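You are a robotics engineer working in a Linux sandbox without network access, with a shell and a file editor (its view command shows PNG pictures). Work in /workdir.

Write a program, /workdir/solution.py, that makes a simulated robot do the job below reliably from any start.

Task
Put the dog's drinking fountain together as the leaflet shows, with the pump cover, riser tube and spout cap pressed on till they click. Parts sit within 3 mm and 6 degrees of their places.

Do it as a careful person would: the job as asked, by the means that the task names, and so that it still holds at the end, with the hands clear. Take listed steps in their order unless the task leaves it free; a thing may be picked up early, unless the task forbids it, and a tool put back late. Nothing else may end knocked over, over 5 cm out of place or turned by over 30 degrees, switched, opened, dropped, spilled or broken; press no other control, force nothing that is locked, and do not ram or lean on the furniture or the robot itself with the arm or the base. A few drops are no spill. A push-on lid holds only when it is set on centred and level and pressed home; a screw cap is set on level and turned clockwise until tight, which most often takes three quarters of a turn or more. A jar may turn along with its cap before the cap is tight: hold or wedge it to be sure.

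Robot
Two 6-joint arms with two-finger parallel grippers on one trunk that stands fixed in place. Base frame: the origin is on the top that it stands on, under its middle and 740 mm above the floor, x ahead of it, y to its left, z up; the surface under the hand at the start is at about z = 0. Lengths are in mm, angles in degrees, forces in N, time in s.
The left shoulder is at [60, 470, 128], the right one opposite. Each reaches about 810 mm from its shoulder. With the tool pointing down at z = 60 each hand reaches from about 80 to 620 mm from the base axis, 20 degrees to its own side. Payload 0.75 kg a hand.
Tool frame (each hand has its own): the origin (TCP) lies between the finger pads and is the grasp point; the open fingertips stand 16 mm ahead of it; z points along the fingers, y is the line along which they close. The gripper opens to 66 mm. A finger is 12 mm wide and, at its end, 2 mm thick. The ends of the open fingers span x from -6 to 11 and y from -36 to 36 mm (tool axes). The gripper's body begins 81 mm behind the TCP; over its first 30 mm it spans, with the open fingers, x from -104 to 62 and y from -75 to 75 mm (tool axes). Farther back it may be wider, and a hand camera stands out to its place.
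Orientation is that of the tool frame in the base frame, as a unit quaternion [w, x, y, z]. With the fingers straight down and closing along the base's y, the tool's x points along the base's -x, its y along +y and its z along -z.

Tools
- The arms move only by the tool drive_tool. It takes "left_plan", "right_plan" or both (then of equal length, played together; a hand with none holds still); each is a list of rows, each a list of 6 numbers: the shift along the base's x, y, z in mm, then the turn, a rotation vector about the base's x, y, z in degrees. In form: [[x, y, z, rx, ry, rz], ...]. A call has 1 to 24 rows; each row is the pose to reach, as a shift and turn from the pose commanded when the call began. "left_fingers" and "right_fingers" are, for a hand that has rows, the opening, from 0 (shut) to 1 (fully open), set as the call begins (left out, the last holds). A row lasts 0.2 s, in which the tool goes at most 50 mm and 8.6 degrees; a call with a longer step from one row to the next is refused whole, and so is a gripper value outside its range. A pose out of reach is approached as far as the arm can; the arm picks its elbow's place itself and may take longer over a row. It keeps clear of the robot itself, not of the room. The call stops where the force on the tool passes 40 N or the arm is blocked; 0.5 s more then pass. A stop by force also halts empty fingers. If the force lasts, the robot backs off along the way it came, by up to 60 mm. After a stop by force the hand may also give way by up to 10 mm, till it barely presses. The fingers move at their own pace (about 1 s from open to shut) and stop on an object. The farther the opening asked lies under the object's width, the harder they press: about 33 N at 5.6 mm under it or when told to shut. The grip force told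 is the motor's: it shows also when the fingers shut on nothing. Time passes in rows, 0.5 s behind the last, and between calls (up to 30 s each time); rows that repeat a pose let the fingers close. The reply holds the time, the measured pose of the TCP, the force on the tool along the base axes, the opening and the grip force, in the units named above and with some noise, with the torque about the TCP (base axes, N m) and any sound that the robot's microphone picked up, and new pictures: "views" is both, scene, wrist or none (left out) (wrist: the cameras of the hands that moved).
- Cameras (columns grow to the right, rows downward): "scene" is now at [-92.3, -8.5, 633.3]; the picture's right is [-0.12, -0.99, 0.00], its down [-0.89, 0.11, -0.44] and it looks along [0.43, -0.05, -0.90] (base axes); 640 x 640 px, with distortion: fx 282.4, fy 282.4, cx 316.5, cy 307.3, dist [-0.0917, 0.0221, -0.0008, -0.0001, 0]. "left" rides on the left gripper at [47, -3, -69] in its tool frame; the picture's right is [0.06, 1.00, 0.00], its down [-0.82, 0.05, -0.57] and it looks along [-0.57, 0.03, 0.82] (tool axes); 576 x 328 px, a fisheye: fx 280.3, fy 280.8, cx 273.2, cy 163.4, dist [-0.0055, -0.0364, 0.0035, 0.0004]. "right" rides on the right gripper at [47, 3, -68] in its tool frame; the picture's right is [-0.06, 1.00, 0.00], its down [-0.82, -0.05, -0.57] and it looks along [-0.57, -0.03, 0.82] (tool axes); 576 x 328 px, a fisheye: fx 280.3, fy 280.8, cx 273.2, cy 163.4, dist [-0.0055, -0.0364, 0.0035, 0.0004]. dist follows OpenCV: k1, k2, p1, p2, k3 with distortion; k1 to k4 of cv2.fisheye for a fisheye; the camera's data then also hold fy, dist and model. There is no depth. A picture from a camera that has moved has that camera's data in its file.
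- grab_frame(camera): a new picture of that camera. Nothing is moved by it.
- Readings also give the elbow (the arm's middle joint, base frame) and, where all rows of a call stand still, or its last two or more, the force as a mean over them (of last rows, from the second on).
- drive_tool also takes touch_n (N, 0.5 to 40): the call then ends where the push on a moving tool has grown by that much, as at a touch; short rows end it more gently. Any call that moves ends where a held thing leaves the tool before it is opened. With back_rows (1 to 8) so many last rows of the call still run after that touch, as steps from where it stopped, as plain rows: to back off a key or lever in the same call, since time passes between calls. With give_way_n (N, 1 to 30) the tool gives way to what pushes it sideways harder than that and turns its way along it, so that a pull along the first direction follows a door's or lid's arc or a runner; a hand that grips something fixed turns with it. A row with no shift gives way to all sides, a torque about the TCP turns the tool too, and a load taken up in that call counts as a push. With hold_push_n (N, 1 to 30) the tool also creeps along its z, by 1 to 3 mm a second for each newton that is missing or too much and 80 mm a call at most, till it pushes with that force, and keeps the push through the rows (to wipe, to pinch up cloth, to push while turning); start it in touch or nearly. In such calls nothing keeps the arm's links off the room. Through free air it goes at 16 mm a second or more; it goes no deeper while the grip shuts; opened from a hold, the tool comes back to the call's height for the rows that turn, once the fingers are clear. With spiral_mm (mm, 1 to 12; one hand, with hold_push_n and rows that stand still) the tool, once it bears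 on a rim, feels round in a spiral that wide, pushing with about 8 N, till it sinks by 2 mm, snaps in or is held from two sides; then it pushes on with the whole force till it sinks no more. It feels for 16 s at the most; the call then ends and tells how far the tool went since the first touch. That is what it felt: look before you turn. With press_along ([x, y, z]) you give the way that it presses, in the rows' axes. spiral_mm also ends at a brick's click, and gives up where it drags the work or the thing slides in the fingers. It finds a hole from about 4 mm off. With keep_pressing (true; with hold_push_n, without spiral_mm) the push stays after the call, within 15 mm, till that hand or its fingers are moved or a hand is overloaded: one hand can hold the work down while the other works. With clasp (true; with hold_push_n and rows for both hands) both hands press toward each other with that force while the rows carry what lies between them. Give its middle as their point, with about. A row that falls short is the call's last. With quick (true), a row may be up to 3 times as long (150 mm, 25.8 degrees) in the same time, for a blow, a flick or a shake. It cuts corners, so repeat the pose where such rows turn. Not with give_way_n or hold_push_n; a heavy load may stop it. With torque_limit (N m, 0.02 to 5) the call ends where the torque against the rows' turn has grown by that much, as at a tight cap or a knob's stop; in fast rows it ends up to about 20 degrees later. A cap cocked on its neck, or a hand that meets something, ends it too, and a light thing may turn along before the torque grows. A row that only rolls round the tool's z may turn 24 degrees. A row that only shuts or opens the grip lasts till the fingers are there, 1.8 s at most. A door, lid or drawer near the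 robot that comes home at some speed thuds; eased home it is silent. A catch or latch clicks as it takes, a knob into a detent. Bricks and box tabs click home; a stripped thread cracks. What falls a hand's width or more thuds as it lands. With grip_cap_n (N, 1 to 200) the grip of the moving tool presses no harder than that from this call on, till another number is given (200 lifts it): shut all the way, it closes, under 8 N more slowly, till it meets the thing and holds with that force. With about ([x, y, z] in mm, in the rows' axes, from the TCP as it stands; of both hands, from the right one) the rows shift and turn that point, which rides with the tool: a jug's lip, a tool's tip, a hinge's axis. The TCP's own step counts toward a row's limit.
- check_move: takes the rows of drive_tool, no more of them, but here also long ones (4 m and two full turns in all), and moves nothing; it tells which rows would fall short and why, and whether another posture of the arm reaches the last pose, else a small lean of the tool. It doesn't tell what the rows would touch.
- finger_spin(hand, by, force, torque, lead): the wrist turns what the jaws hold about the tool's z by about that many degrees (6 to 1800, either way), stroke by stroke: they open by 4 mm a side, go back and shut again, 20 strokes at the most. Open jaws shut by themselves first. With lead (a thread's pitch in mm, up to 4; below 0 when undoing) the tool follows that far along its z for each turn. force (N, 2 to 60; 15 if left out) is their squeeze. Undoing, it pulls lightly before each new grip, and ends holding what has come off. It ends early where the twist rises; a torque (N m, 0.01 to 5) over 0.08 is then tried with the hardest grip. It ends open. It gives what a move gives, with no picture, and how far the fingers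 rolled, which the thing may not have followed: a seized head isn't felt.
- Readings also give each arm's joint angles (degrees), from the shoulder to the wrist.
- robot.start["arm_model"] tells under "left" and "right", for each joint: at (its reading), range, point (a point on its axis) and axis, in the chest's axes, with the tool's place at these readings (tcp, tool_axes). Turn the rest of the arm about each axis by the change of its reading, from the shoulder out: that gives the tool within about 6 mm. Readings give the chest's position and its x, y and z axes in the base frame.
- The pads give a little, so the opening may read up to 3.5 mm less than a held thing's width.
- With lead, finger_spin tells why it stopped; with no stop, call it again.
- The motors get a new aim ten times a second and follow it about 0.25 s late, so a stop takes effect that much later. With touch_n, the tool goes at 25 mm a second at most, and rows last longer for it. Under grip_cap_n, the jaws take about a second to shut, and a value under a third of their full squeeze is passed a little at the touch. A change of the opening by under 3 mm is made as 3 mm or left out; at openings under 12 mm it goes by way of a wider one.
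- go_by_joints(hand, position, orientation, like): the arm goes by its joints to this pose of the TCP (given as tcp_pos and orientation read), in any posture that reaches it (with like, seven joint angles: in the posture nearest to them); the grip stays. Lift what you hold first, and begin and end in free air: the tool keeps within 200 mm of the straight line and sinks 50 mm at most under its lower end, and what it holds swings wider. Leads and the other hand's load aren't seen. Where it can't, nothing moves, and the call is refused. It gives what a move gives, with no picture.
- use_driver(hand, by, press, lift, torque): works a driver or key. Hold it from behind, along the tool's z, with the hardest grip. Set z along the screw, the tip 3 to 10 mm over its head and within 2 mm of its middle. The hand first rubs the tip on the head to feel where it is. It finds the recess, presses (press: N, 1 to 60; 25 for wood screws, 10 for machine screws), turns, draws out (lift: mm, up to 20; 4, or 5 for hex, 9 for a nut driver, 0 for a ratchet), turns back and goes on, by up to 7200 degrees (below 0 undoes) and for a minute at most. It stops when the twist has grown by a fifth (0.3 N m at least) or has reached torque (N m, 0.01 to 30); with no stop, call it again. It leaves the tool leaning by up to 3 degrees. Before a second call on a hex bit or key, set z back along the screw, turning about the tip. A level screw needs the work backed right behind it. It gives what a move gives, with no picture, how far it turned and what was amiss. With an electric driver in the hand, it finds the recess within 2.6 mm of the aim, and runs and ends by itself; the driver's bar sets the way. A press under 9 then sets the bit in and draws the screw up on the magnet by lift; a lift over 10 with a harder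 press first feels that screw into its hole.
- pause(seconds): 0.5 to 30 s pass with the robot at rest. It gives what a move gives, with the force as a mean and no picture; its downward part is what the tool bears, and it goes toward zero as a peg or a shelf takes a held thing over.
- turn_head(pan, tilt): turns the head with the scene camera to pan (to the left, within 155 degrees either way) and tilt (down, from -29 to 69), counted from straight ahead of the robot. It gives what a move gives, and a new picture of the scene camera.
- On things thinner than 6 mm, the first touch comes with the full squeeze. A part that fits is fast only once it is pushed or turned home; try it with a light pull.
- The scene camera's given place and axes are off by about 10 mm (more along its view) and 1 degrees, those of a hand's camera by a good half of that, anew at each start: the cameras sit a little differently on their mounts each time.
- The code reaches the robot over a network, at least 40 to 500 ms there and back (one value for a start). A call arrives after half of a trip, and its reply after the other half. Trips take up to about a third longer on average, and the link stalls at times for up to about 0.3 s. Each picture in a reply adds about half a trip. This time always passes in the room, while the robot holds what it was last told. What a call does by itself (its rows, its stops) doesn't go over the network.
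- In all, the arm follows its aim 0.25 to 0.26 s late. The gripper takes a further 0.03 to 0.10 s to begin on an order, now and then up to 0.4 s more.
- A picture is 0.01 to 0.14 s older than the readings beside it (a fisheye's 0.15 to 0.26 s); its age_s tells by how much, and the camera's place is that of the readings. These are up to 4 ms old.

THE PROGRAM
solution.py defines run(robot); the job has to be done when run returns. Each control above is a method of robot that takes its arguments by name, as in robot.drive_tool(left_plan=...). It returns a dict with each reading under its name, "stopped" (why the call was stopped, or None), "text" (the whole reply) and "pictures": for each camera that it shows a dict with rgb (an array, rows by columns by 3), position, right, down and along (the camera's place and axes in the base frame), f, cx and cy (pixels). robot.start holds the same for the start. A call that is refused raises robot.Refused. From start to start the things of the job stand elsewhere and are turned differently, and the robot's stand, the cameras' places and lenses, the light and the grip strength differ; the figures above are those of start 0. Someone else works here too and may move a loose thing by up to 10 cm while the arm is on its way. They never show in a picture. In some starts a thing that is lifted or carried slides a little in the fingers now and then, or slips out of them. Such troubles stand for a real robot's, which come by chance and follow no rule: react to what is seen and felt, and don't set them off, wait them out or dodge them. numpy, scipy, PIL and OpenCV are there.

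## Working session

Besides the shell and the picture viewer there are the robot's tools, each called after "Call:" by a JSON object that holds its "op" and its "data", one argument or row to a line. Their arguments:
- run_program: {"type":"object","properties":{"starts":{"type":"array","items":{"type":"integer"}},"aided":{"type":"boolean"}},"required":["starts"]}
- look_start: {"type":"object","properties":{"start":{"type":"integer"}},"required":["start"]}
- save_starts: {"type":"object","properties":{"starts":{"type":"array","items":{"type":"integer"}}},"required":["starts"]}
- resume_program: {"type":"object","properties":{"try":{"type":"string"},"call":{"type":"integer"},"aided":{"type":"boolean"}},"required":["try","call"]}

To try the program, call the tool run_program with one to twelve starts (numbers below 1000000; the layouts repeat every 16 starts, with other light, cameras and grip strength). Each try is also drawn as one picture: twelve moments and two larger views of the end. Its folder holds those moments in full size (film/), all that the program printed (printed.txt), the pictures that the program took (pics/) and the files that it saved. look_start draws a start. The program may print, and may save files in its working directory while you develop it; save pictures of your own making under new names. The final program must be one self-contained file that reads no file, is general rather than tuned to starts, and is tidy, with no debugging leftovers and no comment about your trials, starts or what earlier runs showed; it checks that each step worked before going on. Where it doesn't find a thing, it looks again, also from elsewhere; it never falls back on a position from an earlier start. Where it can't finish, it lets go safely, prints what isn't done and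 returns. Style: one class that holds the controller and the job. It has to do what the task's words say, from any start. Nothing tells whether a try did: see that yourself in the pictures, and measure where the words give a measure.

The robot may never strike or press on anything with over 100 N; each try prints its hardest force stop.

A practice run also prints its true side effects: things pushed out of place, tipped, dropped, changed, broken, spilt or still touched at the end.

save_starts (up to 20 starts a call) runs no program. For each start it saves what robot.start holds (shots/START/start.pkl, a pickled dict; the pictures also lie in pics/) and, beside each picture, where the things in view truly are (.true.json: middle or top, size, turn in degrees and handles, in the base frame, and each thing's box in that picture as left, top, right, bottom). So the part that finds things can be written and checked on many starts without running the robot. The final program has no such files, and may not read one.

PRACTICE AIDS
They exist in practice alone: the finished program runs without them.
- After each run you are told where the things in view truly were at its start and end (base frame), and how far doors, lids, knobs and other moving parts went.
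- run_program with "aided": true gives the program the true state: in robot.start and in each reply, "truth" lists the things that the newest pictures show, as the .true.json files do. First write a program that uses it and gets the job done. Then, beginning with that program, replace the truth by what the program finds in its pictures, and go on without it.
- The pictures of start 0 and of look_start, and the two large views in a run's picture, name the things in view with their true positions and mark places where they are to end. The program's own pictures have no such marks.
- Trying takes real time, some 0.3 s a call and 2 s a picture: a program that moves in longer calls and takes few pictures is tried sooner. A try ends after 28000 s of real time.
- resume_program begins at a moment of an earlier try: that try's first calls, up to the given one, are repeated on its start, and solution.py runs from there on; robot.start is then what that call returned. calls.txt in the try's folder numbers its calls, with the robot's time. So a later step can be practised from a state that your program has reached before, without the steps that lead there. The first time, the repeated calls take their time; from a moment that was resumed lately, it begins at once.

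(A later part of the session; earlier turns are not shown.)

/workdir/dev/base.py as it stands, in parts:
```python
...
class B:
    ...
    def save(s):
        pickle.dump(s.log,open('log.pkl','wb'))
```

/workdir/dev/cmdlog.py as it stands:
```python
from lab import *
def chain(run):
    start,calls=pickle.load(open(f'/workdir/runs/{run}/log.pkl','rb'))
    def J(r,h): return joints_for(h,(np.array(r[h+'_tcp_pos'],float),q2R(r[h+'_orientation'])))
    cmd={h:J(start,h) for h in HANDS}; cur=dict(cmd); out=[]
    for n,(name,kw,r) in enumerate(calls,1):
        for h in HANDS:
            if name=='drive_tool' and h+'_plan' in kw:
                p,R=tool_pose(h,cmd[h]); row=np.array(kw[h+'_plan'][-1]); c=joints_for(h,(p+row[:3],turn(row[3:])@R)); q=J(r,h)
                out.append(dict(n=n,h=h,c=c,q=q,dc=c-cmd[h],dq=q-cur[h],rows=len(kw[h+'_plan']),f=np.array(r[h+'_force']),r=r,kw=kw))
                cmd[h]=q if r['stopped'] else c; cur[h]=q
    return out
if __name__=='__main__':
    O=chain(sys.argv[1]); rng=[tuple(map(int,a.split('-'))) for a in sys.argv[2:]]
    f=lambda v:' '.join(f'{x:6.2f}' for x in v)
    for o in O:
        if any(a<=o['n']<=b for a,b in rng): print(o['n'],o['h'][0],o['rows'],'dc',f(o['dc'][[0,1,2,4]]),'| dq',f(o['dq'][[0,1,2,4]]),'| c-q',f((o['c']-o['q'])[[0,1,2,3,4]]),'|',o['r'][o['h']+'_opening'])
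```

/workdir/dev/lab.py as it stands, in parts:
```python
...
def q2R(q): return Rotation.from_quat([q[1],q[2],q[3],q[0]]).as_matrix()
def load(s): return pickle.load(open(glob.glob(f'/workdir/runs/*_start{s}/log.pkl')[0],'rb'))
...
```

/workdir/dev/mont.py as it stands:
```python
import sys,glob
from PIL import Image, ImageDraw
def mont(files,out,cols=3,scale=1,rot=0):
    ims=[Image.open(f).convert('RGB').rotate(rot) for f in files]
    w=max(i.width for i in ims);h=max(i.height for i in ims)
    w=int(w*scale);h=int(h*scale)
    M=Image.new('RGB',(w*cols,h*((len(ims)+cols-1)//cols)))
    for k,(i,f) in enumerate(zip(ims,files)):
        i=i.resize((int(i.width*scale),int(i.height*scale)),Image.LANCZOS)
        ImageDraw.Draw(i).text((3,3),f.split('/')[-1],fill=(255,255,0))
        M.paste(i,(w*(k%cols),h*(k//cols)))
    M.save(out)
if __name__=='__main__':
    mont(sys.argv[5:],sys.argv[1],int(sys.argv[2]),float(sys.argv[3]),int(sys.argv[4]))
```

```bash
cd /workdir; cat runs/012_start8/mylog.txt | cut -c1-150
```

```text
[30] state 30
[30] plan pump right tilt 5.0 yaws 85 57 cost 2.97 
[49] grip [-0.6 -0.4 -0.3] 39.0
[51] load sup 0.8 chi 0.86  [ 0.2 -0.1 -0.3] [-0.2 -0. ]
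[55] load sup 0.72 chi 0.66  [-0.2 -0.  -0.5] [ 0.1 -0.1]
[62] aimed [-0.2 -1.  10.2] true [ 0.   0.  10.3  0. ] Fz 2.0 true-est [ 0.7  0.8 -0. ]
[65] down [0.4 0.6 6.7] true [1.  1.  6.3 1. ] Fz 16.4
[67] load sup 0.69 chi 2.42  [-0.6 -0.1 -0.6] [ 0.5 -0. ]
[67] rests [0.2 0.1 6.6] true [1.  1.  6.3 1. ] Fz 6.6
[70] placed pump [ 0.1 -0.4  0.1] true [-0.  -0.1  0.3  0. ]
[70] state 70
[70] plan impeller left tilt 0.0 yaws -38 -86 cost 4.14 relay [104. -96.   0.]
[77] observe impeller 0.75 [ 0.8 -1.5 -1.9]
[85] observe impeller 0.59 [ 0.8 -1.  -2.6]
[91] grip [ 0.3  0.8 -0.7] 22.4
[93] load sup 0.74 chi 1.76  [0.2 0.1 0.3] [-0.2 -0. ]
[98] load sup 0.67 chi 1.54  [0.1 0.1 0.1] [-0.1 -0. ]
[119] observe impeller 0.62 [-0.4 -0.3 -2.9]
[119] plan impeller right tilt 0.0 yaws 83 57 cost 0.01 
[142] grip [-0.5 -1.  -0.3] 22.6
[144] load sup 0.61 chi 1.2  [-0.2  0.  -0.3] [-0.2 -0. ]
[148] load sup 0.59 chi 6.38  [-0.3  0.2 -0.4] [-0.3 -0. ]
[156] aimed [-0.3 -0.3 19.7] true [ 0.   0.  19.3  1. ] Fz 3.9 true-est [ 0.3 -0.2 -0.4]
[166] down [-0.2 -0.   0.8] true [0.  0.  0.3 1. ] Fz 12.0
[168] load sup 0.88 chi 20.32 SLID [ 4.  -0.1  7.7] [-16.9   0.1]
[168] rests [2.5 3.4 9.1] true [0.  0.  1.3 1. ] Fz 1.6
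[171] observe impeller 0.65 [-1.  -2.2  4.4]
[171] placed impeller [0.7 0.1 0.1] true [-0.  -0.   0.3  0. ]
[171] state 171
[171] plan pump cover left tilt 10.0 yaws -70 -61 cost 6.82 
[195] grip [-1.3  0.2 -1.8] 38.7
[197] load sup 0.83 chi 0.49  [ 0.1 -0.  -0.5] [0.  0.1]
[201] load sup 0.82 chi 0.72  [-0.  -0.  -0.6] [0.3 0. ]
[212] aimed [-1.   0.1  4.3] true [ 0.  -1.   3.3  0. ] Fz 3.3 true-est [ 0.5 -1.1 -0.6]
[218] down [ 0.4 -0.6  2.2] true [ 1.  -2.   1.3  1. ] Fz 8.9
[219] press 6.0 [-0.3  0.7 -0.4] [ 0.1 -0.5 -0.1] [8.3, -13.3, 11.3]
[220] press 8.0 [-0.4  1.4 -0.4] [ 0.3 -0.3 -0.1] [-4.3, 6.3, 5.3]
[221] press 10.0 [-0.4  1.4 -0.6] [ 0.4 -0.3 -0.2] [6.8, -13.4, 15.7]
[222] press 12.0 [-0.3  1.4 -0.6] [ 0.5 -0.6 -0.3] [-0.7, 0.5, 12.8]
[223] press 14.0 [-0.4  1.6 -0.8] [ 0.5 -0.8 -0.4] [1.3, -4.9, 17.6]
[224]   !! drive_tool {'heard': 'snap'}
[224] press 16.0 [-0.8  1.9 -1.5] [ 0.6 -0.7 -0.3] [0.7, -4.2, 18.9]
[226] load sup 0.87 chi 3.06  [ 0.1 -0.1 -0.2] [0.7 0.5]
[226] rests [-0.5  1.1  0.9] true [0.  0.  0.3 0. ] Fz 4.1
[229] placed pump cover [-0.4  0.6  0.9] true [-0.  -0.   0.3  0. ]
[229] state 229
[229] plan foam sleeve left tilt 10.0 yaws -72 -61 cost 3.28 
[249] grip [-0.7  0.1 -0.4] 56.0
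[251] load sup 0.83 chi 2.93  [0.3 0.  0.3] [-0.6  0. ]
[255] load sup 0.83 chi 2.87  [0.3 0.  0.3] [-0.6  0. ]
[270] aimed [ 0.3 -0.4 50.9] true [ 1. -1. 50.  0.] Fz 3.6 true-est [ 0.  -0.6 -1. ]
[280]   !! drive_tool {'stopped': 'stopped in row 1 (left hand): the held thing left the tool; the commanded pose is now the measured one', 'stopped i
[280] down [ 0.1  0.2 19.7] true [ 0.  0. 18.  0.] Fz 1.8
[282] load sup 0.9 chi 1.88  [-0.1  0.1 -0.6] [-0.4 -0. ]
[282] rests [-0.1  0.8 18.7] true [ 0.  0. 17.  0.] Fz 0.6
[285] placed foam sleeve [-0.3  0.1  0.1] true [ 0. -0. -0.  0.]
[285] state 285
[285] plan riser tube right tilt 0.0 yaws 31 57 cost 0.0 
[311] grip [-0.7 -0.3 -1.8] 16.8
[313] load sup 0.89 chi 0.55  [ 0.1 -0.1  0.2] [-0.2  0. ]
[317] load sup 0.89 chi 0.42  [-0.  -0.   0.1] [-0.2  0. ]
[328] aimed [-1.  -0.4 15. ] true [ 0.  1. 14.  0.] Fz -2.4 true-est [ 0.6  0.8 -1. ]
[338] down [ 0.4 -0.   1.6] true [0. 0. 0. 3.] Fz 9.8
[339] press 6.0 [-0.1  0.3  0.1] [ 0.4 -0.2 -0. ] [8.0, 14.4, 10.1]
[340] press 8.0 [-0.5 -0.1  0. ] [ 0.5 -0.2 -0. ] [1.9, 2.2, 8.1]
[341] press 10.0 [-0.6 -0.   0. ] [ 0.5 -0.2 -0.2] [0.4, -0.6, 9.7]
[342]   !! drive_tool {'heard': 'snap'}
[342] press 12.0 [-0.7 -0.3 -1. ] [ 0.4 -0.2 -0.2] [2.8, 4.6, 14.5]
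[344] load sup 0.89 chi 0.64  [-0.2 -0.1 -0.1] [0.1 0. ]
[344] rests [-0.3 -0.4  0.8] true [0. 0. 0. 0.] Fz 4.1
[347] observe riser tube 0.92 [-1.  -1.4  3.2]
[347] placed riser tube [-0.5 -0.7  0.4] true [ 0.  0. -0.  0.]
[347] state 347
[347] plan filter tray left tilt 15.0 yaws -19 -61 cost 2.5 
[369] grip [ 0.1  0.3 -0.1] 30.9
[371] load sup 0.95 chi 0.41  [-0.1 -0.1 -0.2] [-0.3  0. ]
[376] load sup 0.9 chi 0.32  [-0.1 -0.1 -0.2] [-0.3  0. ]
[383] aimed [-0.3 -0.1 65.5] true [ 0. -1. 64.  0.] Fz 4.9 true-est [ 0.3 -1.2 -1.8]
[399] down [ 0.2 -0.1 20.3] true [ 1. -1. 11.  4.] Fz 11.8
[401] load sup 0.95 chi 0.76 SLID [ 1.   0.2 -0.2] [-3.6 -0.1]
[401] rests [-0.5  1.2 13.7] true [-1.  1.  5.  4.] Fz 0.1
[404] placed filter tray [-0.  -0.2  0.4] true [-0. -1. -0.  0.]
[404] pockets 99.5 383.75 0.8
[404] state 404
[404] plan carbon filter right tilt 0.0 yaws 118 101 cost 1.58 
[429] grip [-0.5 -0.2 -2.3] 50.1
[431] load sup 0.85 chi 1.86  [0.1 0.1 0.1] [-0.5 -0.3]
[435] load sup 0.88 chi 1.29  [0.1 0.  0.1] [-0.5 -0.3]
[444] aimed [-0.2 -1.1  8.1] true [ 0.1 -1.   7.   1. ] Fz 2.0 true-est [ 0.1  0.3 -0.8]
[449] down [ 0.3 -0.1  4.1] true [ 0.1 -0.   3.   1. ] Fz 10.6
[451] load sup 0.93 chi 0.77  [-0.3 -0.1  0.2] [0.1 0.1]
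[451] rests [ 0.4 -0.5  4.5] true [ 0.1 -0.   3.   1. ] Fz 0.0
[454] observe carbon filter 0.88 [-3.2 -1.1  1.2]
[454] placed carbon filter [-3.2 -1.   0.8] true [-2.9 -0.  -0.   0. ]
[454] state 454
[454] plan carbon filter right tilt -10.0 yaws -60 102 cost 4.58 
[479] grip [ 0.4  0.1 -0.2] 49.9
[481] load sup 0.93 chi 1.74  [0.3 0.1 0.5] [-0.4 -0.3]
[488] load sup 0.91 chi 9.11  [ 0.7 -0.1  0.4] [-1.6  0.2]
[499] aimed [-0.7 -1.   9. ] true [ 0.4 -1.4  8.   2. ] Fz 3.3 true-est [ 0.4 -0.  -0.9]
[504] down [ 1.2 -0.3  2.4] true [ 1.4 -0.4  2.   2. ] Fz 15.3
[506] load sup 0.93 chi 1.41  [ 0.1 -0.1  0.6] [0.3 0.2]
[506] rests [ 1.4 -0.9  3.1] true [ 1.4 -0.4  2.   2. ] Fz 1.8
[509] placed carbon filter [ 1.5 -0.7  0.4] true [ 2.3 -0.4 -0.   0. ]
[509] state 509
[509] plan steel lid right tilt 0.0 yaws 7 77 cost 0.08 
[529] grip [0.1 1.  0.4] 41.1
[531] load sup 0.62 chi 1.41  [-0.4  0.1 -0. ] [-0.6  0. ]
[536] load sup 0.62 chi 1.0  [-0.3  0.2  0. ] [-0.5  0. ]
[551] aimed [-0.1  0.1 39.9] true [ 0.   2.  37.7  0. ] Fz 0.0 true-est [ 0.4  1.8 -2.3]
[566] down [ 0.7 -0.6  0.9] true [ 1.   1.  -0.3  0. ] Fz 10.3
[568] load sup 0.68 chi 1.51  [-0.4  0.1  0.1] [-0.4 -0.3]
[568] rests [ 0.4 -1.   1.1] true [ 1.   1.  -0.3  0. ] Fz 1.2
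[571] placed steel lid [-0.6 -0.2  1.2] true [ 1.   1.  -0.3  0. ]
[571] state 571
[571] plan spout cap left tilt 0.0 yaws -58 -80 cost 4.02 relay [136.  48.   0.]
[592] grip [-0.5  0.2 -1.2] 37.0
[594] load sup 0.78 chi 0.12  [ 0.  -0.  -0.2] [-0.1  0.1]
[598] load sup 0.76 chi 0.07  [ 0.  -0.  -0.2] [-0.  0.]
[614] plan spout cap right tilt 0.0 yaws 72 57 cost 0.02 
[637] grip [-1.3 -0.4 -2.3] 36.6
[639] load sup 0.79 chi 0.26  [ 0.1 -0.   0.3] [-0.1 -0.1]
[643] load sup 0.78 chi 0.13  [ 0.  -0.   0.2] [ 0.  -0.1]
[652] aimed [ 0.1 -0.6 19.8] true [ 0.   0.  19.5  0. ] Fz 4.3 true-est [-0.2  0.2 -0.3]
[658] down [0.5 0.1 8. ] true [0.  0.  7.5 1. ] Fz 11.9
[659] press 6.0 [-0.4 -0.2 -0. ] [ 0.2 -0.  -0. ] [7.3, 10.6, 11.7]
[660] press 8.0 [-0.9 -1.1 -0.1] [0.1 0.2 0.4] [1.4, 1.3, 9.0]
[661] press 10.0 [-1.  -1.3 -0.2] [0.1 0.1 0.4] [5.7, 11.6, 16.7]
[662] press 12.0 [-1.8 -2.1 -0.4] [-0.1  0.2  0.4] [-1.2, -1.5, 12.0]
[663] press 14.0 [-1.8 -2.1 -0.5] [-0.1  0.2  0.4] [5.3, 7.9, 21.0]
[664] press 16.0 [-1.9 -2.3 -0.5] [0.1 0.1 0.4] [0.7, 0.4, 18.4]
[665] press 18.0 [-2.1 -2.6 -1.6] [0.1 0.2 0.4] [7.9, 12.3, 25.1]
[666] press 20.0 [-2.3 -2.8 -3.6] [-0.3  0.4  0.3] [0.4, 2.3, 21.2]
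[667] press 22.0 [-2.4 -3.1 -4.3] [-0.2  0.4  0.3] [6.1, 9.1, 24.7]
[668] press 24.0 [-3.3 -4.1 -9.1] [-0.8  0.9  0.3] [2.8, 3.4, 22.8]
[670] load sup 0.4 chi 12.65  [-0.  -0.   1.5] [-1.1  0.6]
[670] rests [-2.8 -4.1  0.7] true [-2.  -2.   7.5  1. ] Fz 1.3
[673] observe spout cap 0.8 [-0.7 -0.6  8.7]
[673] placed spout cap [0.4 0.9 4.3] true [-0.  -0.   7.5  0. ]
[682] cpu 37.35 time 861.4
```

```bash
cd /workdir && ls -l --time-style=full-iso runs/012_start8 | awk '{print $7,$9,$5}' | sort; for r in runs/*; do echo $r $(stat -c %y $r/solution.py | cut -c12-19) $(stat -c %y $r/film.png | cut -c12-19) $(wc -l < $r/calls.txt) $(ls $r/pics | wc -l); done; ls -l --time-style=full-iso runs/012_start8/pics/*.png | awk '{print substr($7,1,8),$9}' | sed 's/runs.*pics.//' | awk 'NR%4==0' | tr '\n' ' '; nproc; uptime; ps aux --sort=-%cpu | head -5
```

```text
  
00:00:00.000000000 calls.txt 15520
00:00:00.000000000 film.png 1103270
10:53:55.638618750 solution.py 68516
10:53:56.204345044 printed.txt 0
10:57:20.886626251 state_30.pkl 67143
11:00:28.695028440 state_70.pkl 637985
11:07:30.114648518 state_171.pkl 644762
11:12:05.822658595 state_229.pkl 649171
11:17:19.454823004 state_285.pkl 653025
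11:23:27.826683522 state_347.pkl 658089
11:29:24.700559816 state_404.pkl 660544
11:34:58.429938254 state_454.pkl 662932
11:39:48.123597457 state_509.pkl 667331
11:45:19.128664768 state_571.pkl 669711
11:57:44.699180288 pics 4096
11:58:33.316124490 mylog.txt 8057
11:58:33.370760478 log.pkl 52694573
11:58:33.374760478 steps.pkl 42727
11:59:36.234762775 film 4096
runs/002_start0 08:38:35 00:00:00 11 24
runs/003_start0 08:41:25 00:00:00 17 30
runs/004_start8 08:44:35 00:00:00 71 100
runs/005_start8 08:53:21 00:00:00 134 6
runs/006_start9 09:07:35 00:00:00 61 84
runs/007_start2 09:21:10 00:00:00 13 20
runs/008_start16 09:27:17 00:00:00 15 32
runs/008_start17 09:26:37 00:00:00 15 32
runs/008_start18 09:26:39 00:00:00 15 32
runs/008_start19 09:27:21 00:00:00 15 32
runs/008_start20 09:26:37 00:00:00 15 32
runs/008_start21 09:27:22 00:00:00 15 32
runs/008_start22 09:26:37 00:00:00 15 32
runs/008_start23 09:27:23 00:00:00 15 32
runs/009_start24 09:30:22 00:00:00 15 32
runs/009_start25 09:30:21 00:00:00 15 32
runs/009_start26 09:29:49 00:00:00 15 32
runs/009_start27 09:30:21 00:00:00 15 32
runs/009_start28 09:30:22 00:00:00 15 32
runs/009_start29 09:29:49 00:00:00 15 32
runs/009_start30 09:29:47 00:00:00 15 32
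runs/009_start31 09:29:47 00:00:00 15 32
runs/010_start8 09:52:32 00:00:00 539 192
runs/011_start8 10:37:09 00:00:00 177 6
runs/012_start8 10:53:55 00:00:00 682 172
00:00:00 002_left.png 00:00:00 014_left.png 00:00:00 027_right.png 00:00:00 039_scene.png 00:00:00 070_right.png 00:00:00 105_left.png 00:00:00 153_right.png 00:00:00 198_right.png 00:00:00 230_left.png 00:00:00 269_left.png 00:00:00 320_left.png 00:00:00 353_right.png 00:00:00 396_left.png 00:00:00 445_left.png 00:00:00 477_right.png 00:00:00 508_right.png 00:00:00 555_right.png 00:00:00 581_right.png 00:00:00 628_left.png 00:00:00 666_left.png 00:00:00 696_right.png 2
 12:00:12 up  3:28,  0 users,  load average: 0.00, 0.00, 0.00
USER       PID %CPU %MEM    VSZ   RSS TTY      STAT START   TIME COMMAND
agent     3147  6.6  0.0   5744  3008 ?        S    12:00   0:00 bash /dev/fd/3
root         1  0.2  0.3  64968 13080 ?        S<Ll 08:32   0:36 /process_api --firecracker-init --addr 0.0.0.0:2024 --max-ws-buffer-size 32768 --block-local-connections --log-vsock-port 5002 --control-vsock-port 5001 --listen-vsock-port 2024 --tcp-readiness-only --auth-required
root      2432  0.2  0.0      0     0 ?        I    09:41   0:19 [kdamond.0]
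```

```bash
cd /workdir && ls pics | head -30; ls runs/005_start8/pics runs/006_start9/pics | grep png | tr '\n' ' '; P=runs/012_start8/pics; ls $P | grep png | tail -6; python3 - <<'EOF'
import pickle,numpy as np
np.set_printoptions(suppress=True,precision=1,linewidth=200)
S=pickle.load(open('/workdir/runs/012_start8/steps.pkl','rb'))
last=-9;out=''
for s in S:
    if s[1]=='observe': continue
    if s[0]>last+1: out+=f'\n{s[0]}: '
    if s[0]!=last: out+=f'{np.hypot(*s[2][:2]):.1f}/{s[2][2]:.0f} '
    last=s[0]
print(out)
EOF
```

```text
a.png
b.png
m0.png
m1.png
m2.png
m3.png
000_left.png 000_right.png 000_scene.png 000_left.png 000_right.png 000_scene.png 005_left.png 006_left.png 007_left.png 009_left.png 010_left.png 011_left.png 017_left.png 019_left.png 023_left.png 028_right.png 030_right.png 033_right.png 035_right.png 037_right.png 040_right.png 042_right.png 045_right.png 047_right.png 050_right.png 051_right.png 052_right.png 054_right.png 055_right.png 056_right.png 058_right.png 059_right.png 060_right.png 062_right.png 063_right.png 064_right.png 066_right.png 067_right.png 068_right.png 070_right.png 071_right.png 072_right.png 074_right.png 075_right.png 076_right.png 675_right.png
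684_right.png
692_right.png
696_right.png
724_right.png
727_right.png

36: 3.0/32 1.0/27 0.4/23 0.1/19 0.1/15 0.4/14 0.7/11 0.5/9 0.4/9 2.0/8 0.6/5 1.4/1 0.7/0 
56: 1.3/30 0.6/27 0.7/23 0.9/19 0.9/15 1.2/12 1.0/10 0.6/7 0.8/7 0.7/7 
78: 2.5/28 1.5/24 0.7/20 0.8/17 0.7/13 0.3/12 1.2/10 1.3/10 1.4/6 0.5/4 0.1/2 0.6/2 0.7/-0 
98: 4.1/14 2.4/13 2.8/6 2.3/6 2.2/0 1.7/0 1.0/0 1.1/0 0.5/-0 1.1/0 1.7/1 1.5/1 1.3/1 0.5/1 1.1/1 0.9/-0 1.3/-0 1.4/-0 
128: 3.5/27 3.1/22 2.3/17 1.0/15 2.4/13 1.5/12 1.4/11 0.3/10 0.4/10 0.3/7 0.8/5 0.8/3 1.0/2 1.2/-0 
149: 1.4/38 0.7/34 0.5/27 0.3/24 0.2/23 0.2/23 0.6/22 0.4/20 0.3/18 0.2/14 0.2/11 0.4/7 0.6/3 0.3/1 0.4/1 0.3/1 0.3/1 0.2/1 
179: 1.3/34 0.6/31 2.1/29 1.0/26 0.5/22 0.5/17 0.5/15 0.8/13 1.0/11 0.8/9 1.1/9 1.2/7 1.3/4 0.8/2 0.5/1 0.6/0 
202: 1.9/21 1.2/22 1.6/21 0.9/15 0.8/11 0.8/11 0.8/11 0.7/11 1.6/11 1.3/9 1.0/4 1.4/4 1.3/4 0.9/2 0.4/2 0.7/2 0.7/2 
235: 1.3/26 0.4/23 1.8/21 3.2/19 0.1/13 0.1/12 0.3/12 1.0/9 1.0/9 1.0/8 1.0/5 0.9/2 0.5/2 0.2/0 
256: 2.1/69 0.4/68 0.3/62 0.3/56 0.2/55 0.1/55 0.6/52 0.7/52 0.3/52 0.4/52 0.3/52 0.3/52 0.2/52 0.3/51 0.5/51 1.2/49 1.1/49 1.5/47 1.0/43 0.6/40 0.6/38 0.2/34 0.4/30 1.0/21 
294: 1.3/44 1.4/41 0.5/38 0.3/35 0.5/31 0.4/27 0.7/23 0.6/20 0.2/16 0.3/13 0.5/12 0.3/10 0.3/10 0.5/8 0.9/4 1.4/2 1.0/0 
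318: 0.9/36 0.9/32 0.7/29 0.7/29 1.0/29 0.6/24 0.8/23 0.5/20 2.1/19 2.1/17 1.0/15 1.3/14 3.2/12 1.8/5 2.1/3 1.9/2 1.4/2 1.5/2 1.3/1 0.3/2 0.4/2 
355: 1.0/31 1.7/28 0.1/24 0.7/20 1.0/16 0.9/13 0.7/11 0.9/8 0.8/8 0.6/5 1.1/5 0.8/4 0.5/2 0.2/0 
377: 0.8/75 0.4/71 0.8/69 0.4/69 0.6/67 0.5/67 0.4/65 0.3/61 0.3/56 0.6/52 0.4/49 0.5/44 1.0/40 1.4/36 1.0/34 1.4/30 1.2/28 0.9/28 0.6/25 0.4/23 0.2/21 0.3/20 0.3/20 
414: 2.7/28 2.4/23 2.0/17 2.1/13 1.2/12 2.3/11 1.4/9 1.5/8 0.6/6 0.6/5 0.4/3 0.6/2 0.6/1 0.3/1 0.8/-2 
436: 1.2/31 0.8/27 0.2/24 0.7/20 0.6/19 0.3/17 0.2/14 0.7/13 1.1/8 0.3/7 0.5/4 0.4/4 0.3/4 0.3/4 
462: 1.8/25 1.2/25 0.6/23 1.6/21 1.5/14 1.5/14 1.4/14 1.2/15 1.9/14 1.1/9 1.0/9 1.1/9 0.5/6 0.1/6 0.7/5 1.3/1 0.4/-1 
489: 3.0/35 1.7/31 0.7/28 2.5/27 0.8/21 0.8/18 1.0/16 0.7/13 1.2/12 1.2/10 1.2/9 0.2/7 1.3/3 1.2/3 1.2/3 1.2/2 
516: 1.9/29 1.0/25 0.8/22 1.0/18 1.0/15 0.8/12 0.2/11 0.5/10 0.8/10 0.5/6 0.7/3 0.8/2 0.5/1 
537: 1.2/59 0.4/54 0.1/49 1.0/48 0.5/44 0.9/44 0.8/44 0.6/44 0.6/44 0.6/44 0.5/43 0.4/43 0.8/43 0.5/42 0.2/40 0.5/36 1.6/32 1.1/29 1.0/26 1.2/19 0.8/16 0.4/14 1.0/8 0.8/7 0.9/2 1.0/2 0.8/1 0.9/1 0.8/1 0.9/1 
578: 0.6/29 1.6/25 0.3/21 0.6/16 0.7/14 0.6/12 0.6/11 0.6/10 0.6/10 0.1/7 1.0/5 0.5/2 0.3/1 0.2/-0 
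598: 2.9/20 3.3/16 2.9/12 2.2/8 2.2/5 1.7/1 1.7/0 1.6/0 0.8/-0 0.5/-0 0.3/-0 0.4/-1 0.3/-1 
623: 0.5/30 0.5/27 0.6/23 0.9/18 1.3/15 0.5/12 0.6/12 1.2/10 1.3/10 0.8/5 0.3/5 0.6/2 0.7/1 0.9/-1 
644: 1.4/40 0.5/39 0.5/33 0.0/30 0.3/27 0.7/24 0.2/24 0.6/22 0.6/20 0.3/17 0.4/13 0.5/9 0.4/8 0.4/8 0.5/8 
```

```bash
cd /workdir/dev && python3 - <<'EOF'
from cmdlog import *
O=chain('012_start8')
f=lambda v:' '.join(f'{x:5.2f}' for x in v)
prev=None
for o in O:
    ja=np.array(o['r'][o['h']+'_joint angles'])[[0,1,3,4,5,6]]
    if 535<=o['n']<=560 or 201<=o['n']<=213 or 317<=o['n']<=331:
        print(o['n'],'dc',f(o['dc'][[0,1,2,4]]),'|dq',f((ja-prev)[[0,1,2,4]]),'|c-q',f((o['c']-ja)[[0,1,2,3,4]]),'|z',o['r'][o['h']+'_tcp_pos'][2],o['f'].round())
    prev=ja
EOF
cd /workdir; P=runs/012_start8/pics; python3 - <<'EOF'
from PIL import Image
a=Image.open('/workdir/runs/012_start8/pics/692_right.png').rotate(180); b=Image.open('/workdir/runs/012_start8/pics/696_right.png').rotate(180)
M=Image.new('RGB',(1152,328)); M.paste(a,(0,0)); M.paste(b,(576,0)); M.save('/workdir/pics/a.png')
EOF
python3 dev/mont.py pics/m0.png 6 0.4 180 $(ls runs/006_start9/pics/0[5-7]*_right.png)
```

```text
201 dc  0.00 -0.00  0.00 -0.00 |dq  0.00  0.00  0.00  0.00 |c-q -118.61 -1.04 -1.44 -7.45  0.70 |z 98.6 [ 12. -19.   2.]
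202 dc  0.17 -0.67  2.76 -2.62 |dq -0.10 -0.40  2.60 -2.50 |c-q -118.34 -1.31 -1.28 -7.57  0.57 |z 88.9 [ 12. -22.   2.]
203 dc  0.04  0.28  0.27 -0.69 |dq  0.00 -0.10  0.00 -0.20 |c-q -118.30 -0.93 -1.01 -7.58  0.08 |z 89.0 [ 5. -7. -0.]
204 dc  0.06  0.16  0.48 -0.73 |dq -0.20  0.00  0.30 -1.00 |c-q -118.04 -0.77 -0.83 -7.93  0.35 |z 88.1 [  9. -15.   2.]
205 dc -0.07 -0.13  1.00 -0.76 |dq  0.00  0.00  1.20 -1.00 |c-q -118.11 -0.91 -1.04 -7.88  0.59 |z 82.2 [  9. -16.   2.]
206 dc -0.07  0.02  0.67 -0.64 |dq  0.00 -0.10  0.90 -0.80 |c-q -118.17 -0.79 -1.26 -7.83  0.75 |z 78.3 [ 10. -17.   1.]
207 dc -0.07  0.15  0.13 -0.22 |dq  0.00  0.00  0.10 -0.10 |c-q -118.24 -0.63 -1.23 -7.79  0.63 |z 77.9 [-0. -0. -3.]
208 dc -0.07  0.18  0.05 -0.17 |dq  0.00  0.00  0.00  0.10 |c-q -118.31 -0.45 -1.18 -7.74  0.36 |z 78.0 [ 2. -2. -0.]
209 dc -0.07  0.18  0.06 -0.18 |dq  0.00  0.00  0.00 -0.10 |c-q -118.38 -0.27 -1.13 -7.69  0.28 |z 78.1 [ 2. -2.  2.]
210 dc -0.07  0.15  0.12 -0.20 |dq  0.00  0.00  0.00 -0.40 |c-q -118.45 -0.12 -1.01 -7.52  0.48 |z 78.2 [ 2. -2.  2.]
211 dc -0.08 -0.05  0.50 -0.28 |dq  0.20  0.00  0.30 -0.30 |c-q -118.73 -0.18 -0.81 -7.27  0.50 |z 76.6 [ 4. -7.  3.]
212 dc  0.06 -0.02  0.32 -0.14 |dq  0.00 -0.10  1.00 -0.70 |c-q -118.67 -0.10 -1.49 -7.31  1.06 |z 71.5 [  7. -10.   3.]
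213 dc  0.03  0.22  0.15 -0.27 |dq  0.00  0.10  0.00  0.10 |c-q -118.65  0.02 -1.34 -7.32  0.69 |z 71.3 [-6. 11. -1.]
317 dc  0.00  0.00  0.00  0.00 |dq  0.00 -0.10  0.00  0.00 |c-q  0.54 -0.83 -0.19 -1.02 -0.19 |z 156.3 [10. 17.  5.]
318 dc  0.04 -0.86  2.69 -2.39 |dq  0.10 -0.60  2.40 -1.90 |c-q  0.49 -1.09  0.10 -0.97 -0.68 |z 149.5 [12. 18.  4.]
319 dc  0.03  0.02  0.73 -0.84 |dq  0.10 -0.70  2.00 -1.90 |c-q  0.42 -0.37 -1.17 -0.85  0.38 |z 146.0 [10. 18.  3.]
320 dc -0.05  0.23  0.38 -0.53 |dq  0.00 -0.10  0.60 -0.70 |c-q  0.37 -0.04 -1.39 -0.83  0.56 |z 143.4 [ 4.  6. -1.]
321 dc -0.05  0.26  0.31 -0.43 |dq  0.00  0.00  0.00  0.10 |c-q  0.32  0.22 -1.08 -0.81  0.02 |z 143.5 [4. 5. 1.]
322 dc -0.05  0.26  0.31 -0.43 |dq  0.00  0.00  0.10 -0.60 |c-q  0.27  0.49 -0.87 -0.79  0.19 |z 143.0 [5. 9. 4.]
323 dc -0.04  0.08  0.63 -0.50 |dq  0.00  0.00  0.90 -0.50 |c-q  0.23  0.57 -1.14 -0.76  0.19 |z 138.3 [6. 9. 4.]
324 dc -0.04  0.21  0.32 -0.40 |dq  0.00  0.00  0.20 -0.50 |c-q  0.18  0.77 -1.02 -0.75  0.28 |z 137.1 [4. 7. 4.]
325 dc -0.06  0.14  0.33 -0.27 |dq  0.00  0.00  0.60 -0.60 |c-q  0.13  0.91 -1.29 -0.83  0.62 |z 133.9 [5. 8. 4.]
326 dc -0.04  0.17  0.03  0.00 |dq  0.00  0.10  0.00  0.60 |c-q  0.08  0.99 -1.26 -0.90  0.02 |z 133.3 [ -7. -11.  -2.]
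327 dc -0.06  0.42 -0.42  0.06 |dq  0.00  0.30  0.00  0.00 |c-q  0.02  1.10 -1.68 -0.89  0.08 |z 130.9 [ -8. -12.  -2.]
328 dc -0.06  0.32 -0.32 -0.04 |dq -0.10  0.40 -0.40 -0.10 |c-q  0.06  1.02 -1.60 -0.91  0.14 |z 129.0 [ -8. -13.  -2.]
329 dc -0.02  0.04  0.70 -0.79 |dq -0.10  0.10  0.00 -0.40 |c-q  0.14  0.96 -0.89 -0.90 -0.25 |z 127.9 [-3. -3.  5.]
330 dc  0.00  0.01  0.75 -0.70 |dq  0.00  0.00  0.20 -0.70 |c-q  0.14  0.97 -0.35 -0.89 -0.26 |z 126.4 [ 4.  5. 10.]
331 dc  0.00 -0.23  1.16 -0.80 |dq  0.00  0.00  1.40 -1.20 |c-q  0.15  0.74 -0.59 -0.91  0.15 |z 119.0 [4. 8. 4.]
535 dc  0.57 -1.09  1.26 -0.65 |dq  0.70  0.00  1.00 -0.80 |c-q  0.39 -1.15  0.13 -1.17 -0.72 |z 187.4 [11. 18.  5.]
536 dc  0.00 -0.00  0.00 -0.00 |dq  0.00  0.00  0.00  0.00 |c-q  0.39 -1.15  0.13 -1.17 -0.72 |z 187.4 [10. 18.  5.]
537 dc -0.26 -1.49  3.21 -2.44 |dq -0.10 -1.00  2.80 -2.10 |c-q  0.23 -1.64  0.54 -1.15 -1.06 |z 181.9 [12. 21.  5.]
538 dc -0.02 -0.50  1.63 -1.19 |dq  0.00 -0.80  2.30 -1.80 |c-q  0.21 -1.33 -0.13 -1.14 -0.45 |z 177.6 [12. 20.  3.]
539 dc -0.04 -0.14  1.01 -0.88 |dq  0.00 -0.10  1.10 -1.00 |c-q  0.16 -1.37 -0.22 -1.12 -0.33 |z 172.6 [12. 20.  3.]
540 dc -0.01 -0.13  0.91 -0.78 |dq -0.10  0.00  0.30 -0.40 |c-q  0.25 -1.51  0.38 -1.10 -0.72 |z 171.2 [11. 19.  4.]
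541 dc  0.04 -0.18  0.87 -0.64 |dq  0.00 -0.20  0.90 -0.70 |c-q  0.29 -1.49  0.36 -1.09 -0.65 |z 167.4 [12. 20.  2.]
542 dc  0.03 -0.05  0.36 -0.32 |dq  0.00 -0.30  0.70 -0.30 |c-q  0.32 -1.24  0.02 -1.08 -0.67 |z 166.8 [12. 19.  4.]
543 dc  0.04  0.15 -0.02 -0.10 |dq  0.00  0.00  0.00 -0.10 |c-q  0.36 -1.09 -0.00 -1.08 -0.67 |z 166.9 [10. 16.  2.]
544 dc  0.04  0.12  0.04 -0.13 |dq  0.00  0.00  0.00  0.00 |c-q  0.40 -0.97  0.04 -1.18 -0.80 |z 167.0 [ 6.  9. -1.]
545 dc  0.03  0.13  0.03 -0.12 |dq  0.00 -0.10  0.10 -0.10 |c-q  0.43 -0.74 -0.03 -1.20 -0.82 |z 167.1 [ 8. 13.  3.]
546 dc  0.03  0.13  0.04 -0.13 |dq  0.00  0.00  0.00  0.00 |c-q  0.46 -0.62  0.00 -1.23 -0.94 |z 167.1 [4. 8. 0.]
547 dc  0.03  0.13  0.04 -0.13 |dq  0.00  0.00  0.20 -0.40 |c-q  0.49 -0.49 -0.16 -1.26 -0.67 |z 166.4 [ 7. 12.  3.]
548 dc  0.03  0.03  0.18 -0.08 |dq  0.00  0.00  0.00  0.00 |c-q  0.53 -0.46  0.02 -1.28 -0.75 |z 166.4 [4. 6. 1.]
549 dc  0.03  0.06  0.13 -0.06 |dq  0.00  0.00  0.00 -0.10 |c-q  0.56 -0.40  0.15 -1.30 -0.71 |z 166.4 [ 6. 10.  3.]
550 dc  0.03 -0.01  0.24 -0.08 |dq  0.10  0.00  0.30 -0.30 |c-q  0.48 -0.41  0.09 -1.32 -0.49 |z 164.9 [ 7. 11.  4.]
551 dc  0.01 -0.02  0.26 -0.14 |dq  0.10  0.00  0.30 -0.10 |c-q  0.40 -0.43  0.05 -1.15 -0.53 |z 163.2 [5. 6. 0.]
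552 dc -0.02  0.00  0.76 -0.69 |dq  0.00  0.00  0.80 -0.60 |c-q  0.37 -0.42  0.01 -1.10 -0.62 |z 159.0 [ 6. 10.  3.]
553 dc -0.01 -0.04  0.83 -0.77 |dq  0.00  0.00  0.80 -0.60 |c-q  0.36 -0.46  0.03 -1.27 -0.79 |z 154.9 [ 7. 10.  2.]
554 dc -0.05  0.06  0.67 -0.72 |dq  0.00  0.00  0.60 -0.80 |c-q  0.31 -0.40  0.10 -1.18 -0.71 |z 151.9 [ 7. 11.  3.]
555 dc -0.03  0.04  0.69 -0.71 |dq  0.00  0.00  0.50 -0.60 |c-q  0.28 -0.36  0.29 -1.18 -0.82 |z 149.2 [ 6. 10.  3.]
556 dc -0.02  0.01  0.75 -0.73 |dq  0.00  0.00  1.20 -1.00 |c-q  0.26 -0.35 -0.16 -1.18 -0.54 |z 142.7 [ 6. 11.  3.]
557 dc -0.04  0.08  0.62 -0.68 |dq -0.10  0.00  0.70 -0.70 |c-q  0.32 -0.27 -0.24 -1.18 -0.52 |z 139.3 [ 7. 11.  2.]
558 dc -0.01  0.06  0.66 -0.69 |dq  0.00  0.00  0.30 -0.50 |c-q  0.32 -0.20  0.12 -1.18 -0.72 |z 137.5 [6. 9. 3.]
559 dc -0.01  0.08  0.63 -0.65 |dq  0.00  0.00  1.20 -1.00 |c-q  0.31 -0.13 -0.45 -1.17 -0.37 |z 131.2 [ 7. 10.  3.]
560 dc -0.01  0.12  0.56 -0.65 |dq -0.10  0.00  0.20 -0.40 |c-q  0.40 -0.00 -0.09 -1.37 -0.62 |z 130.3 [4. 7. 3.]
```

View /workdir/pics/a.png

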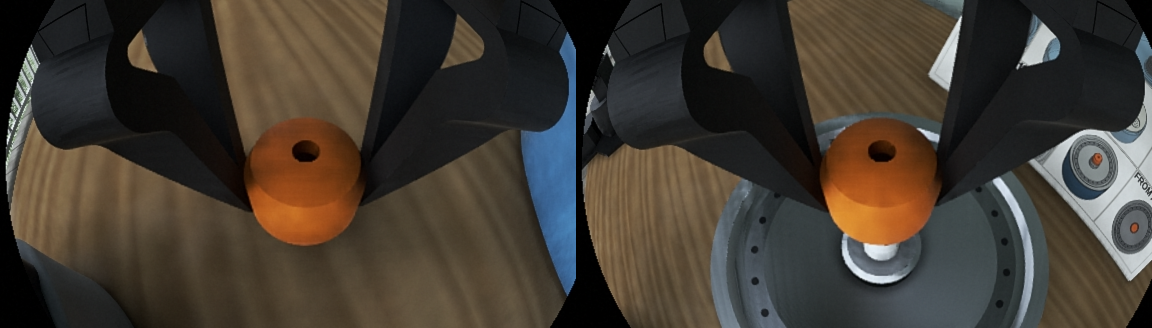

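View /workdir/pics/m0.png

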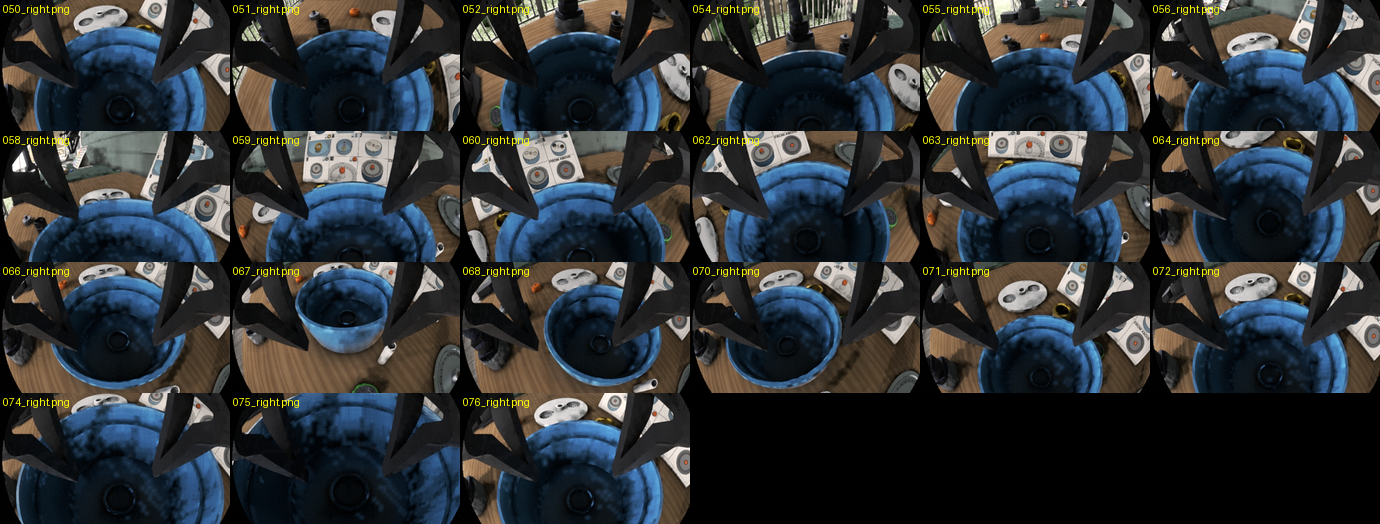

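```bash
cd /workdir/dev && python3 - <<'EOF'
from cmdlog import *
O=chain('012_start8')
for o in O:
    if 383<=o['n']<=404 or 61<=o['n']<=69:
        T={t['name']:t for t in o['r']['truth']}; R=q2R(o['r'][o['h']+'_orientation'])
        print(o['n'],o['r'][o['h']+'_tcp_pos'],np.degrees(R[:2,2]).round(1),o['f'].round(),[(n[:6],T[n]['centre'],T[n]['tilt']) for n in (('filter tray','riser tube') if o['n']>100 else ('fountain pump','fountain basin')) if n in T])
EOF
cd ..; P=runs/012_start8/pics; ls $P | grep png | tr '\n' ' ' | cut -c640-900; python3 dev/mont.py pics/a.png 2 1.2 180 $(ls $P/4[23]*_left.png) $P/070_right.png $P/074_right.png
```

```text
61 [333.5, -32.1, 53.0] [4.3 5.6] [0. 0. 3.] [('founta', [336.0, -40.0, 41.0], 0), ('founta', [335.0, -40.0, 52.0], 0)]
62 [333.5, -31.9, 50.9] [4.2 5.5] [-1. -3.  2.] [('founta', [335.0, -40.0, 39.0], 0), ('founta', [335.0, -40.0, 52.0], 0)]
63 [334.2, -30.7, 47.9] [4.2 5.8] [1. 1. 2.] [('founta', [336.0, -39.0, 36.0], 0), ('founta', [335.0, -40.0, 52.0], 0)]
64 [334.2, -30.5, 47.7] [4.2 5.8] [ 1.  2. 11.] [('founta', [336.0, -39.0, 36.0], 0), ('founta', [335.0, -40.0, 52.0], 0)]
65 [334.0, -30.6, 47.5] [4.3 6. ] [ 0. -0. 16.] [('founta', [336.0, -39.0, 36.0], 1), ('founta', [335.0, -40.0, 52.0], 0)]
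66 [334.1, -30.8, 47.5] [4.3 6.1] [1. 2. 6.] [('founta', [336.0, -39.0, 35.0], 1), ('founta', [335.0, -40.0, 52.0], 0)]
67 [334.0, -30.8, 47.5] [4.3 6.1] [1. 2. 7.] [('founta', [336.0, -39.0, 35.0], 1), ('founta', [335.0, -40.0, 52.0], 0)]
68 [334.7, -29.9, 47.6] [4.4 6.4] [3. 6. 2.] [('founta', [335.0, -40.0, 29.0], 0), ('founta', [335.0, -40.0, 52.0], 0)]
69 [334.3, -30.2, 84.6] [4.  6.1] [ 0.  0. -6.] [('founta', [335.0, -40.0, 29.0], 0), ('founta', [335.0, -40.0, 52.0], 0)]
383 [340.5, -26.6, 170.6] [  2.1 -10.9] [ 13. -23.   5.] [('filter', [335.0, -41.0, 152.0], 0), ('riser ', [335.0, -40.0, 102.0], 0)]
384 [340.6, -26.7, 166.2] [  2.1 -10.9] [ 14. -22.   5.] [('filter', [335.0, -41.0, 147.0], 0), ('riser ', [335.0, -40.0, 102.0], 0)]
385 [340.6, -26.6, 160.9] [  2.1 -10.9] [ 14. -24.   4.] [('filter', [335.0, -41.0, 142.0], 0), ('riser ', [335.0, -40.0, 102.0], 0)]
386 [340.3, -26.3, 156.8] [  2.1 -10.9] [ 14. -22.   3.] [('filter', [335.0, -41.0, 138.0], 0), ('riser ', [335.0, -40.0, 102.0], 0)]
387 [340.8, -26.0, 153.7] [  2.7 -11. ] [ 12. -19.   3.] [('filter', [335.0, -41.0, 135.0], 0), ('riser ', [335.0, -40.0, 102.0], 0)]
388 [340.8, -25.9, 148.7] [  2.7 -10.9] [ 13. -21.   3.] [('filter', [335.0, -40.0, 130.0], 0), ('riser ', [335.0, -40.0, 102.0], 0)]
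389 [339.8, -26.0, 145.1] [  2.4 -11. ] [ 13. -21.   3.] [('filter', [334.0, -41.0, 126.0], 0), ('riser ', [335.0, -40.0, 102.0], 0)]
390 [339.5, -25.8, 141.3] [  2.4 -11. ] [ 12. -22.   2.] [('filter', [334.0, -41.0, 123.0], 0), ('riser ', [335.0, -40.0, 102.0], 0)]
391 [339.8, -26.4, 138.5] [  2.5 -11.2] [ 12. -19.   2.] [('filter', [334.0, -41.0, 120.0], 0), ('riser ', [335.0, -40.0, 102.0], 0)]
392 [339.5, -26.4, 134.4] [  2.5 -11.2] [ 11. -20.   2.] [('filter', [334.0, -41.0, 116.0], 0), ('riser ', [335.0, -40.0, 102.0], 0)]
393 [339.7, -26.5, 132.5] [  2.6 -11.2] [ 10. -18.   2.] [('filter', [334.0, -41.0, 114.0], 0), ('riser ', [335.0, -40.0, 102.0], 0)]
394 [340.1, -26.5, 132.5] [  2.4 -11.4] [ 6. -9.  1.] [('filter', [334.0, -41.0, 114.0], 0), ('riser ', [335.0, -40.0, 102.0], 0)]
395 [341.0, -26.6, 129.5] [  2.6 -11.5] [ 5. -9.  0.] [('filter', [335.0, -41.0, 111.0], 1), ('riser ', [335.0, -41.0, 102.0], 0)]
396 [341.1, -26.4, 127.9] [  2.6 -11.5] [  6. -10.   5.] [('filter', [336.0, -41.0, 109.0], 2), ('riser ', [335.0, -41.0, 102.0], 0)]
397 [341.0, -26.2, 125.3] [  2.6 -11.5] [  8. -14.   9.] [('filter', [336.0, -41.0, 107.0], 4), ('riser ', [335.0, -41.0, 102.0], 1)]
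398 [341.0, -26.1, 125.2] [  2.8 -11.6] [ 3. -4.  6.] [('filter', [336.0, -41.0, 107.0], 4), ('riser ', [335.0, -41.0, 102.0], 0)]
399 [341.0, -26.0, 125.0] [  2.9 -11.7] [ 5. -8. 12.] [('filter', [336.0, -41.0, 106.0], 4), ('riser ', [335.0, -41.0, 102.0], 0)]
400 [339.7, -24.0, 118.5] [  2.7 -11.5] [ 11. -22.   1.] [('filter', [334.0, -39.0, 100.0], 4), ('riser ', [334.0, -39.0, 102.0], 1)]
401 [339.7, -24.0, 118.6] [  2.6 -11.6] [ 12. -20.   0.] [('filter', [334.0, -39.0, 100.0], 4), ('riser ', [334.0, -39.0, 102.0], 1)]
402 [340.2, -23.5, 120.5] [  2.9 -11.6] [ 10. -17.   1.] [('filter', [335.0, -41.0, 87.0], 0), ('riser ', [335.0, -40.0, 102.0], 0)]
403 [339.6, -22.6, 154.0] [  2.7 -11.3] [-1.  3. -6.] [('filter', [335.0, -41.0, 87.0], 0), ('riser ', [335.0, -40.0, 102.0], 0)]
404 [339.6, -22.7, 154.4] [  2.8 -11.4] [-1.  2. -6.] [('filter', [335.0, -41.0, 87.0], 0), ('riser ', [335.0, -40.0, 102.0], 0)]
ight.png 357_right.png 385_right.png 389_right.png 396_left.png 406_left.png 414_left.png 419_left.png 445_left.png 448_left.png 458_right.png 466_right.png 477_right.png 481_right.png 497_right.png 501_right.png 508_right.png 519_right.png 529_right.png 536_rils: cannot access 'runs/012_start8/pics/4[23]*_left.png': No such file or directory
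Traceback (most recent call last):
  File "/workdir/dev/mont.py", line 14, in <module>
    mont(sys.argv[5:],sys.argv[1],int(sys.argv[2]),float(sys.argv[3]),int(sys.argv[4]))
    ~~~~^^^^^^^^^^^^^^^^^^^^^^^^^^^^^^^^^^^^^^^^^^^^^^^^^^^^^^^^^^^^^^^^^^^^^^^^^^^^^^^
  File "/workdir/dev/mont.py", line 4, in mont
    ims=[Image.open(f).convert('RGB').rotate(rot) for f in files]
         ~~~~~~~~~~^^^
FileNotFoundError: [Errno 2] No such file or directory: 'runs/012_start8/pics/074_right.png'
```

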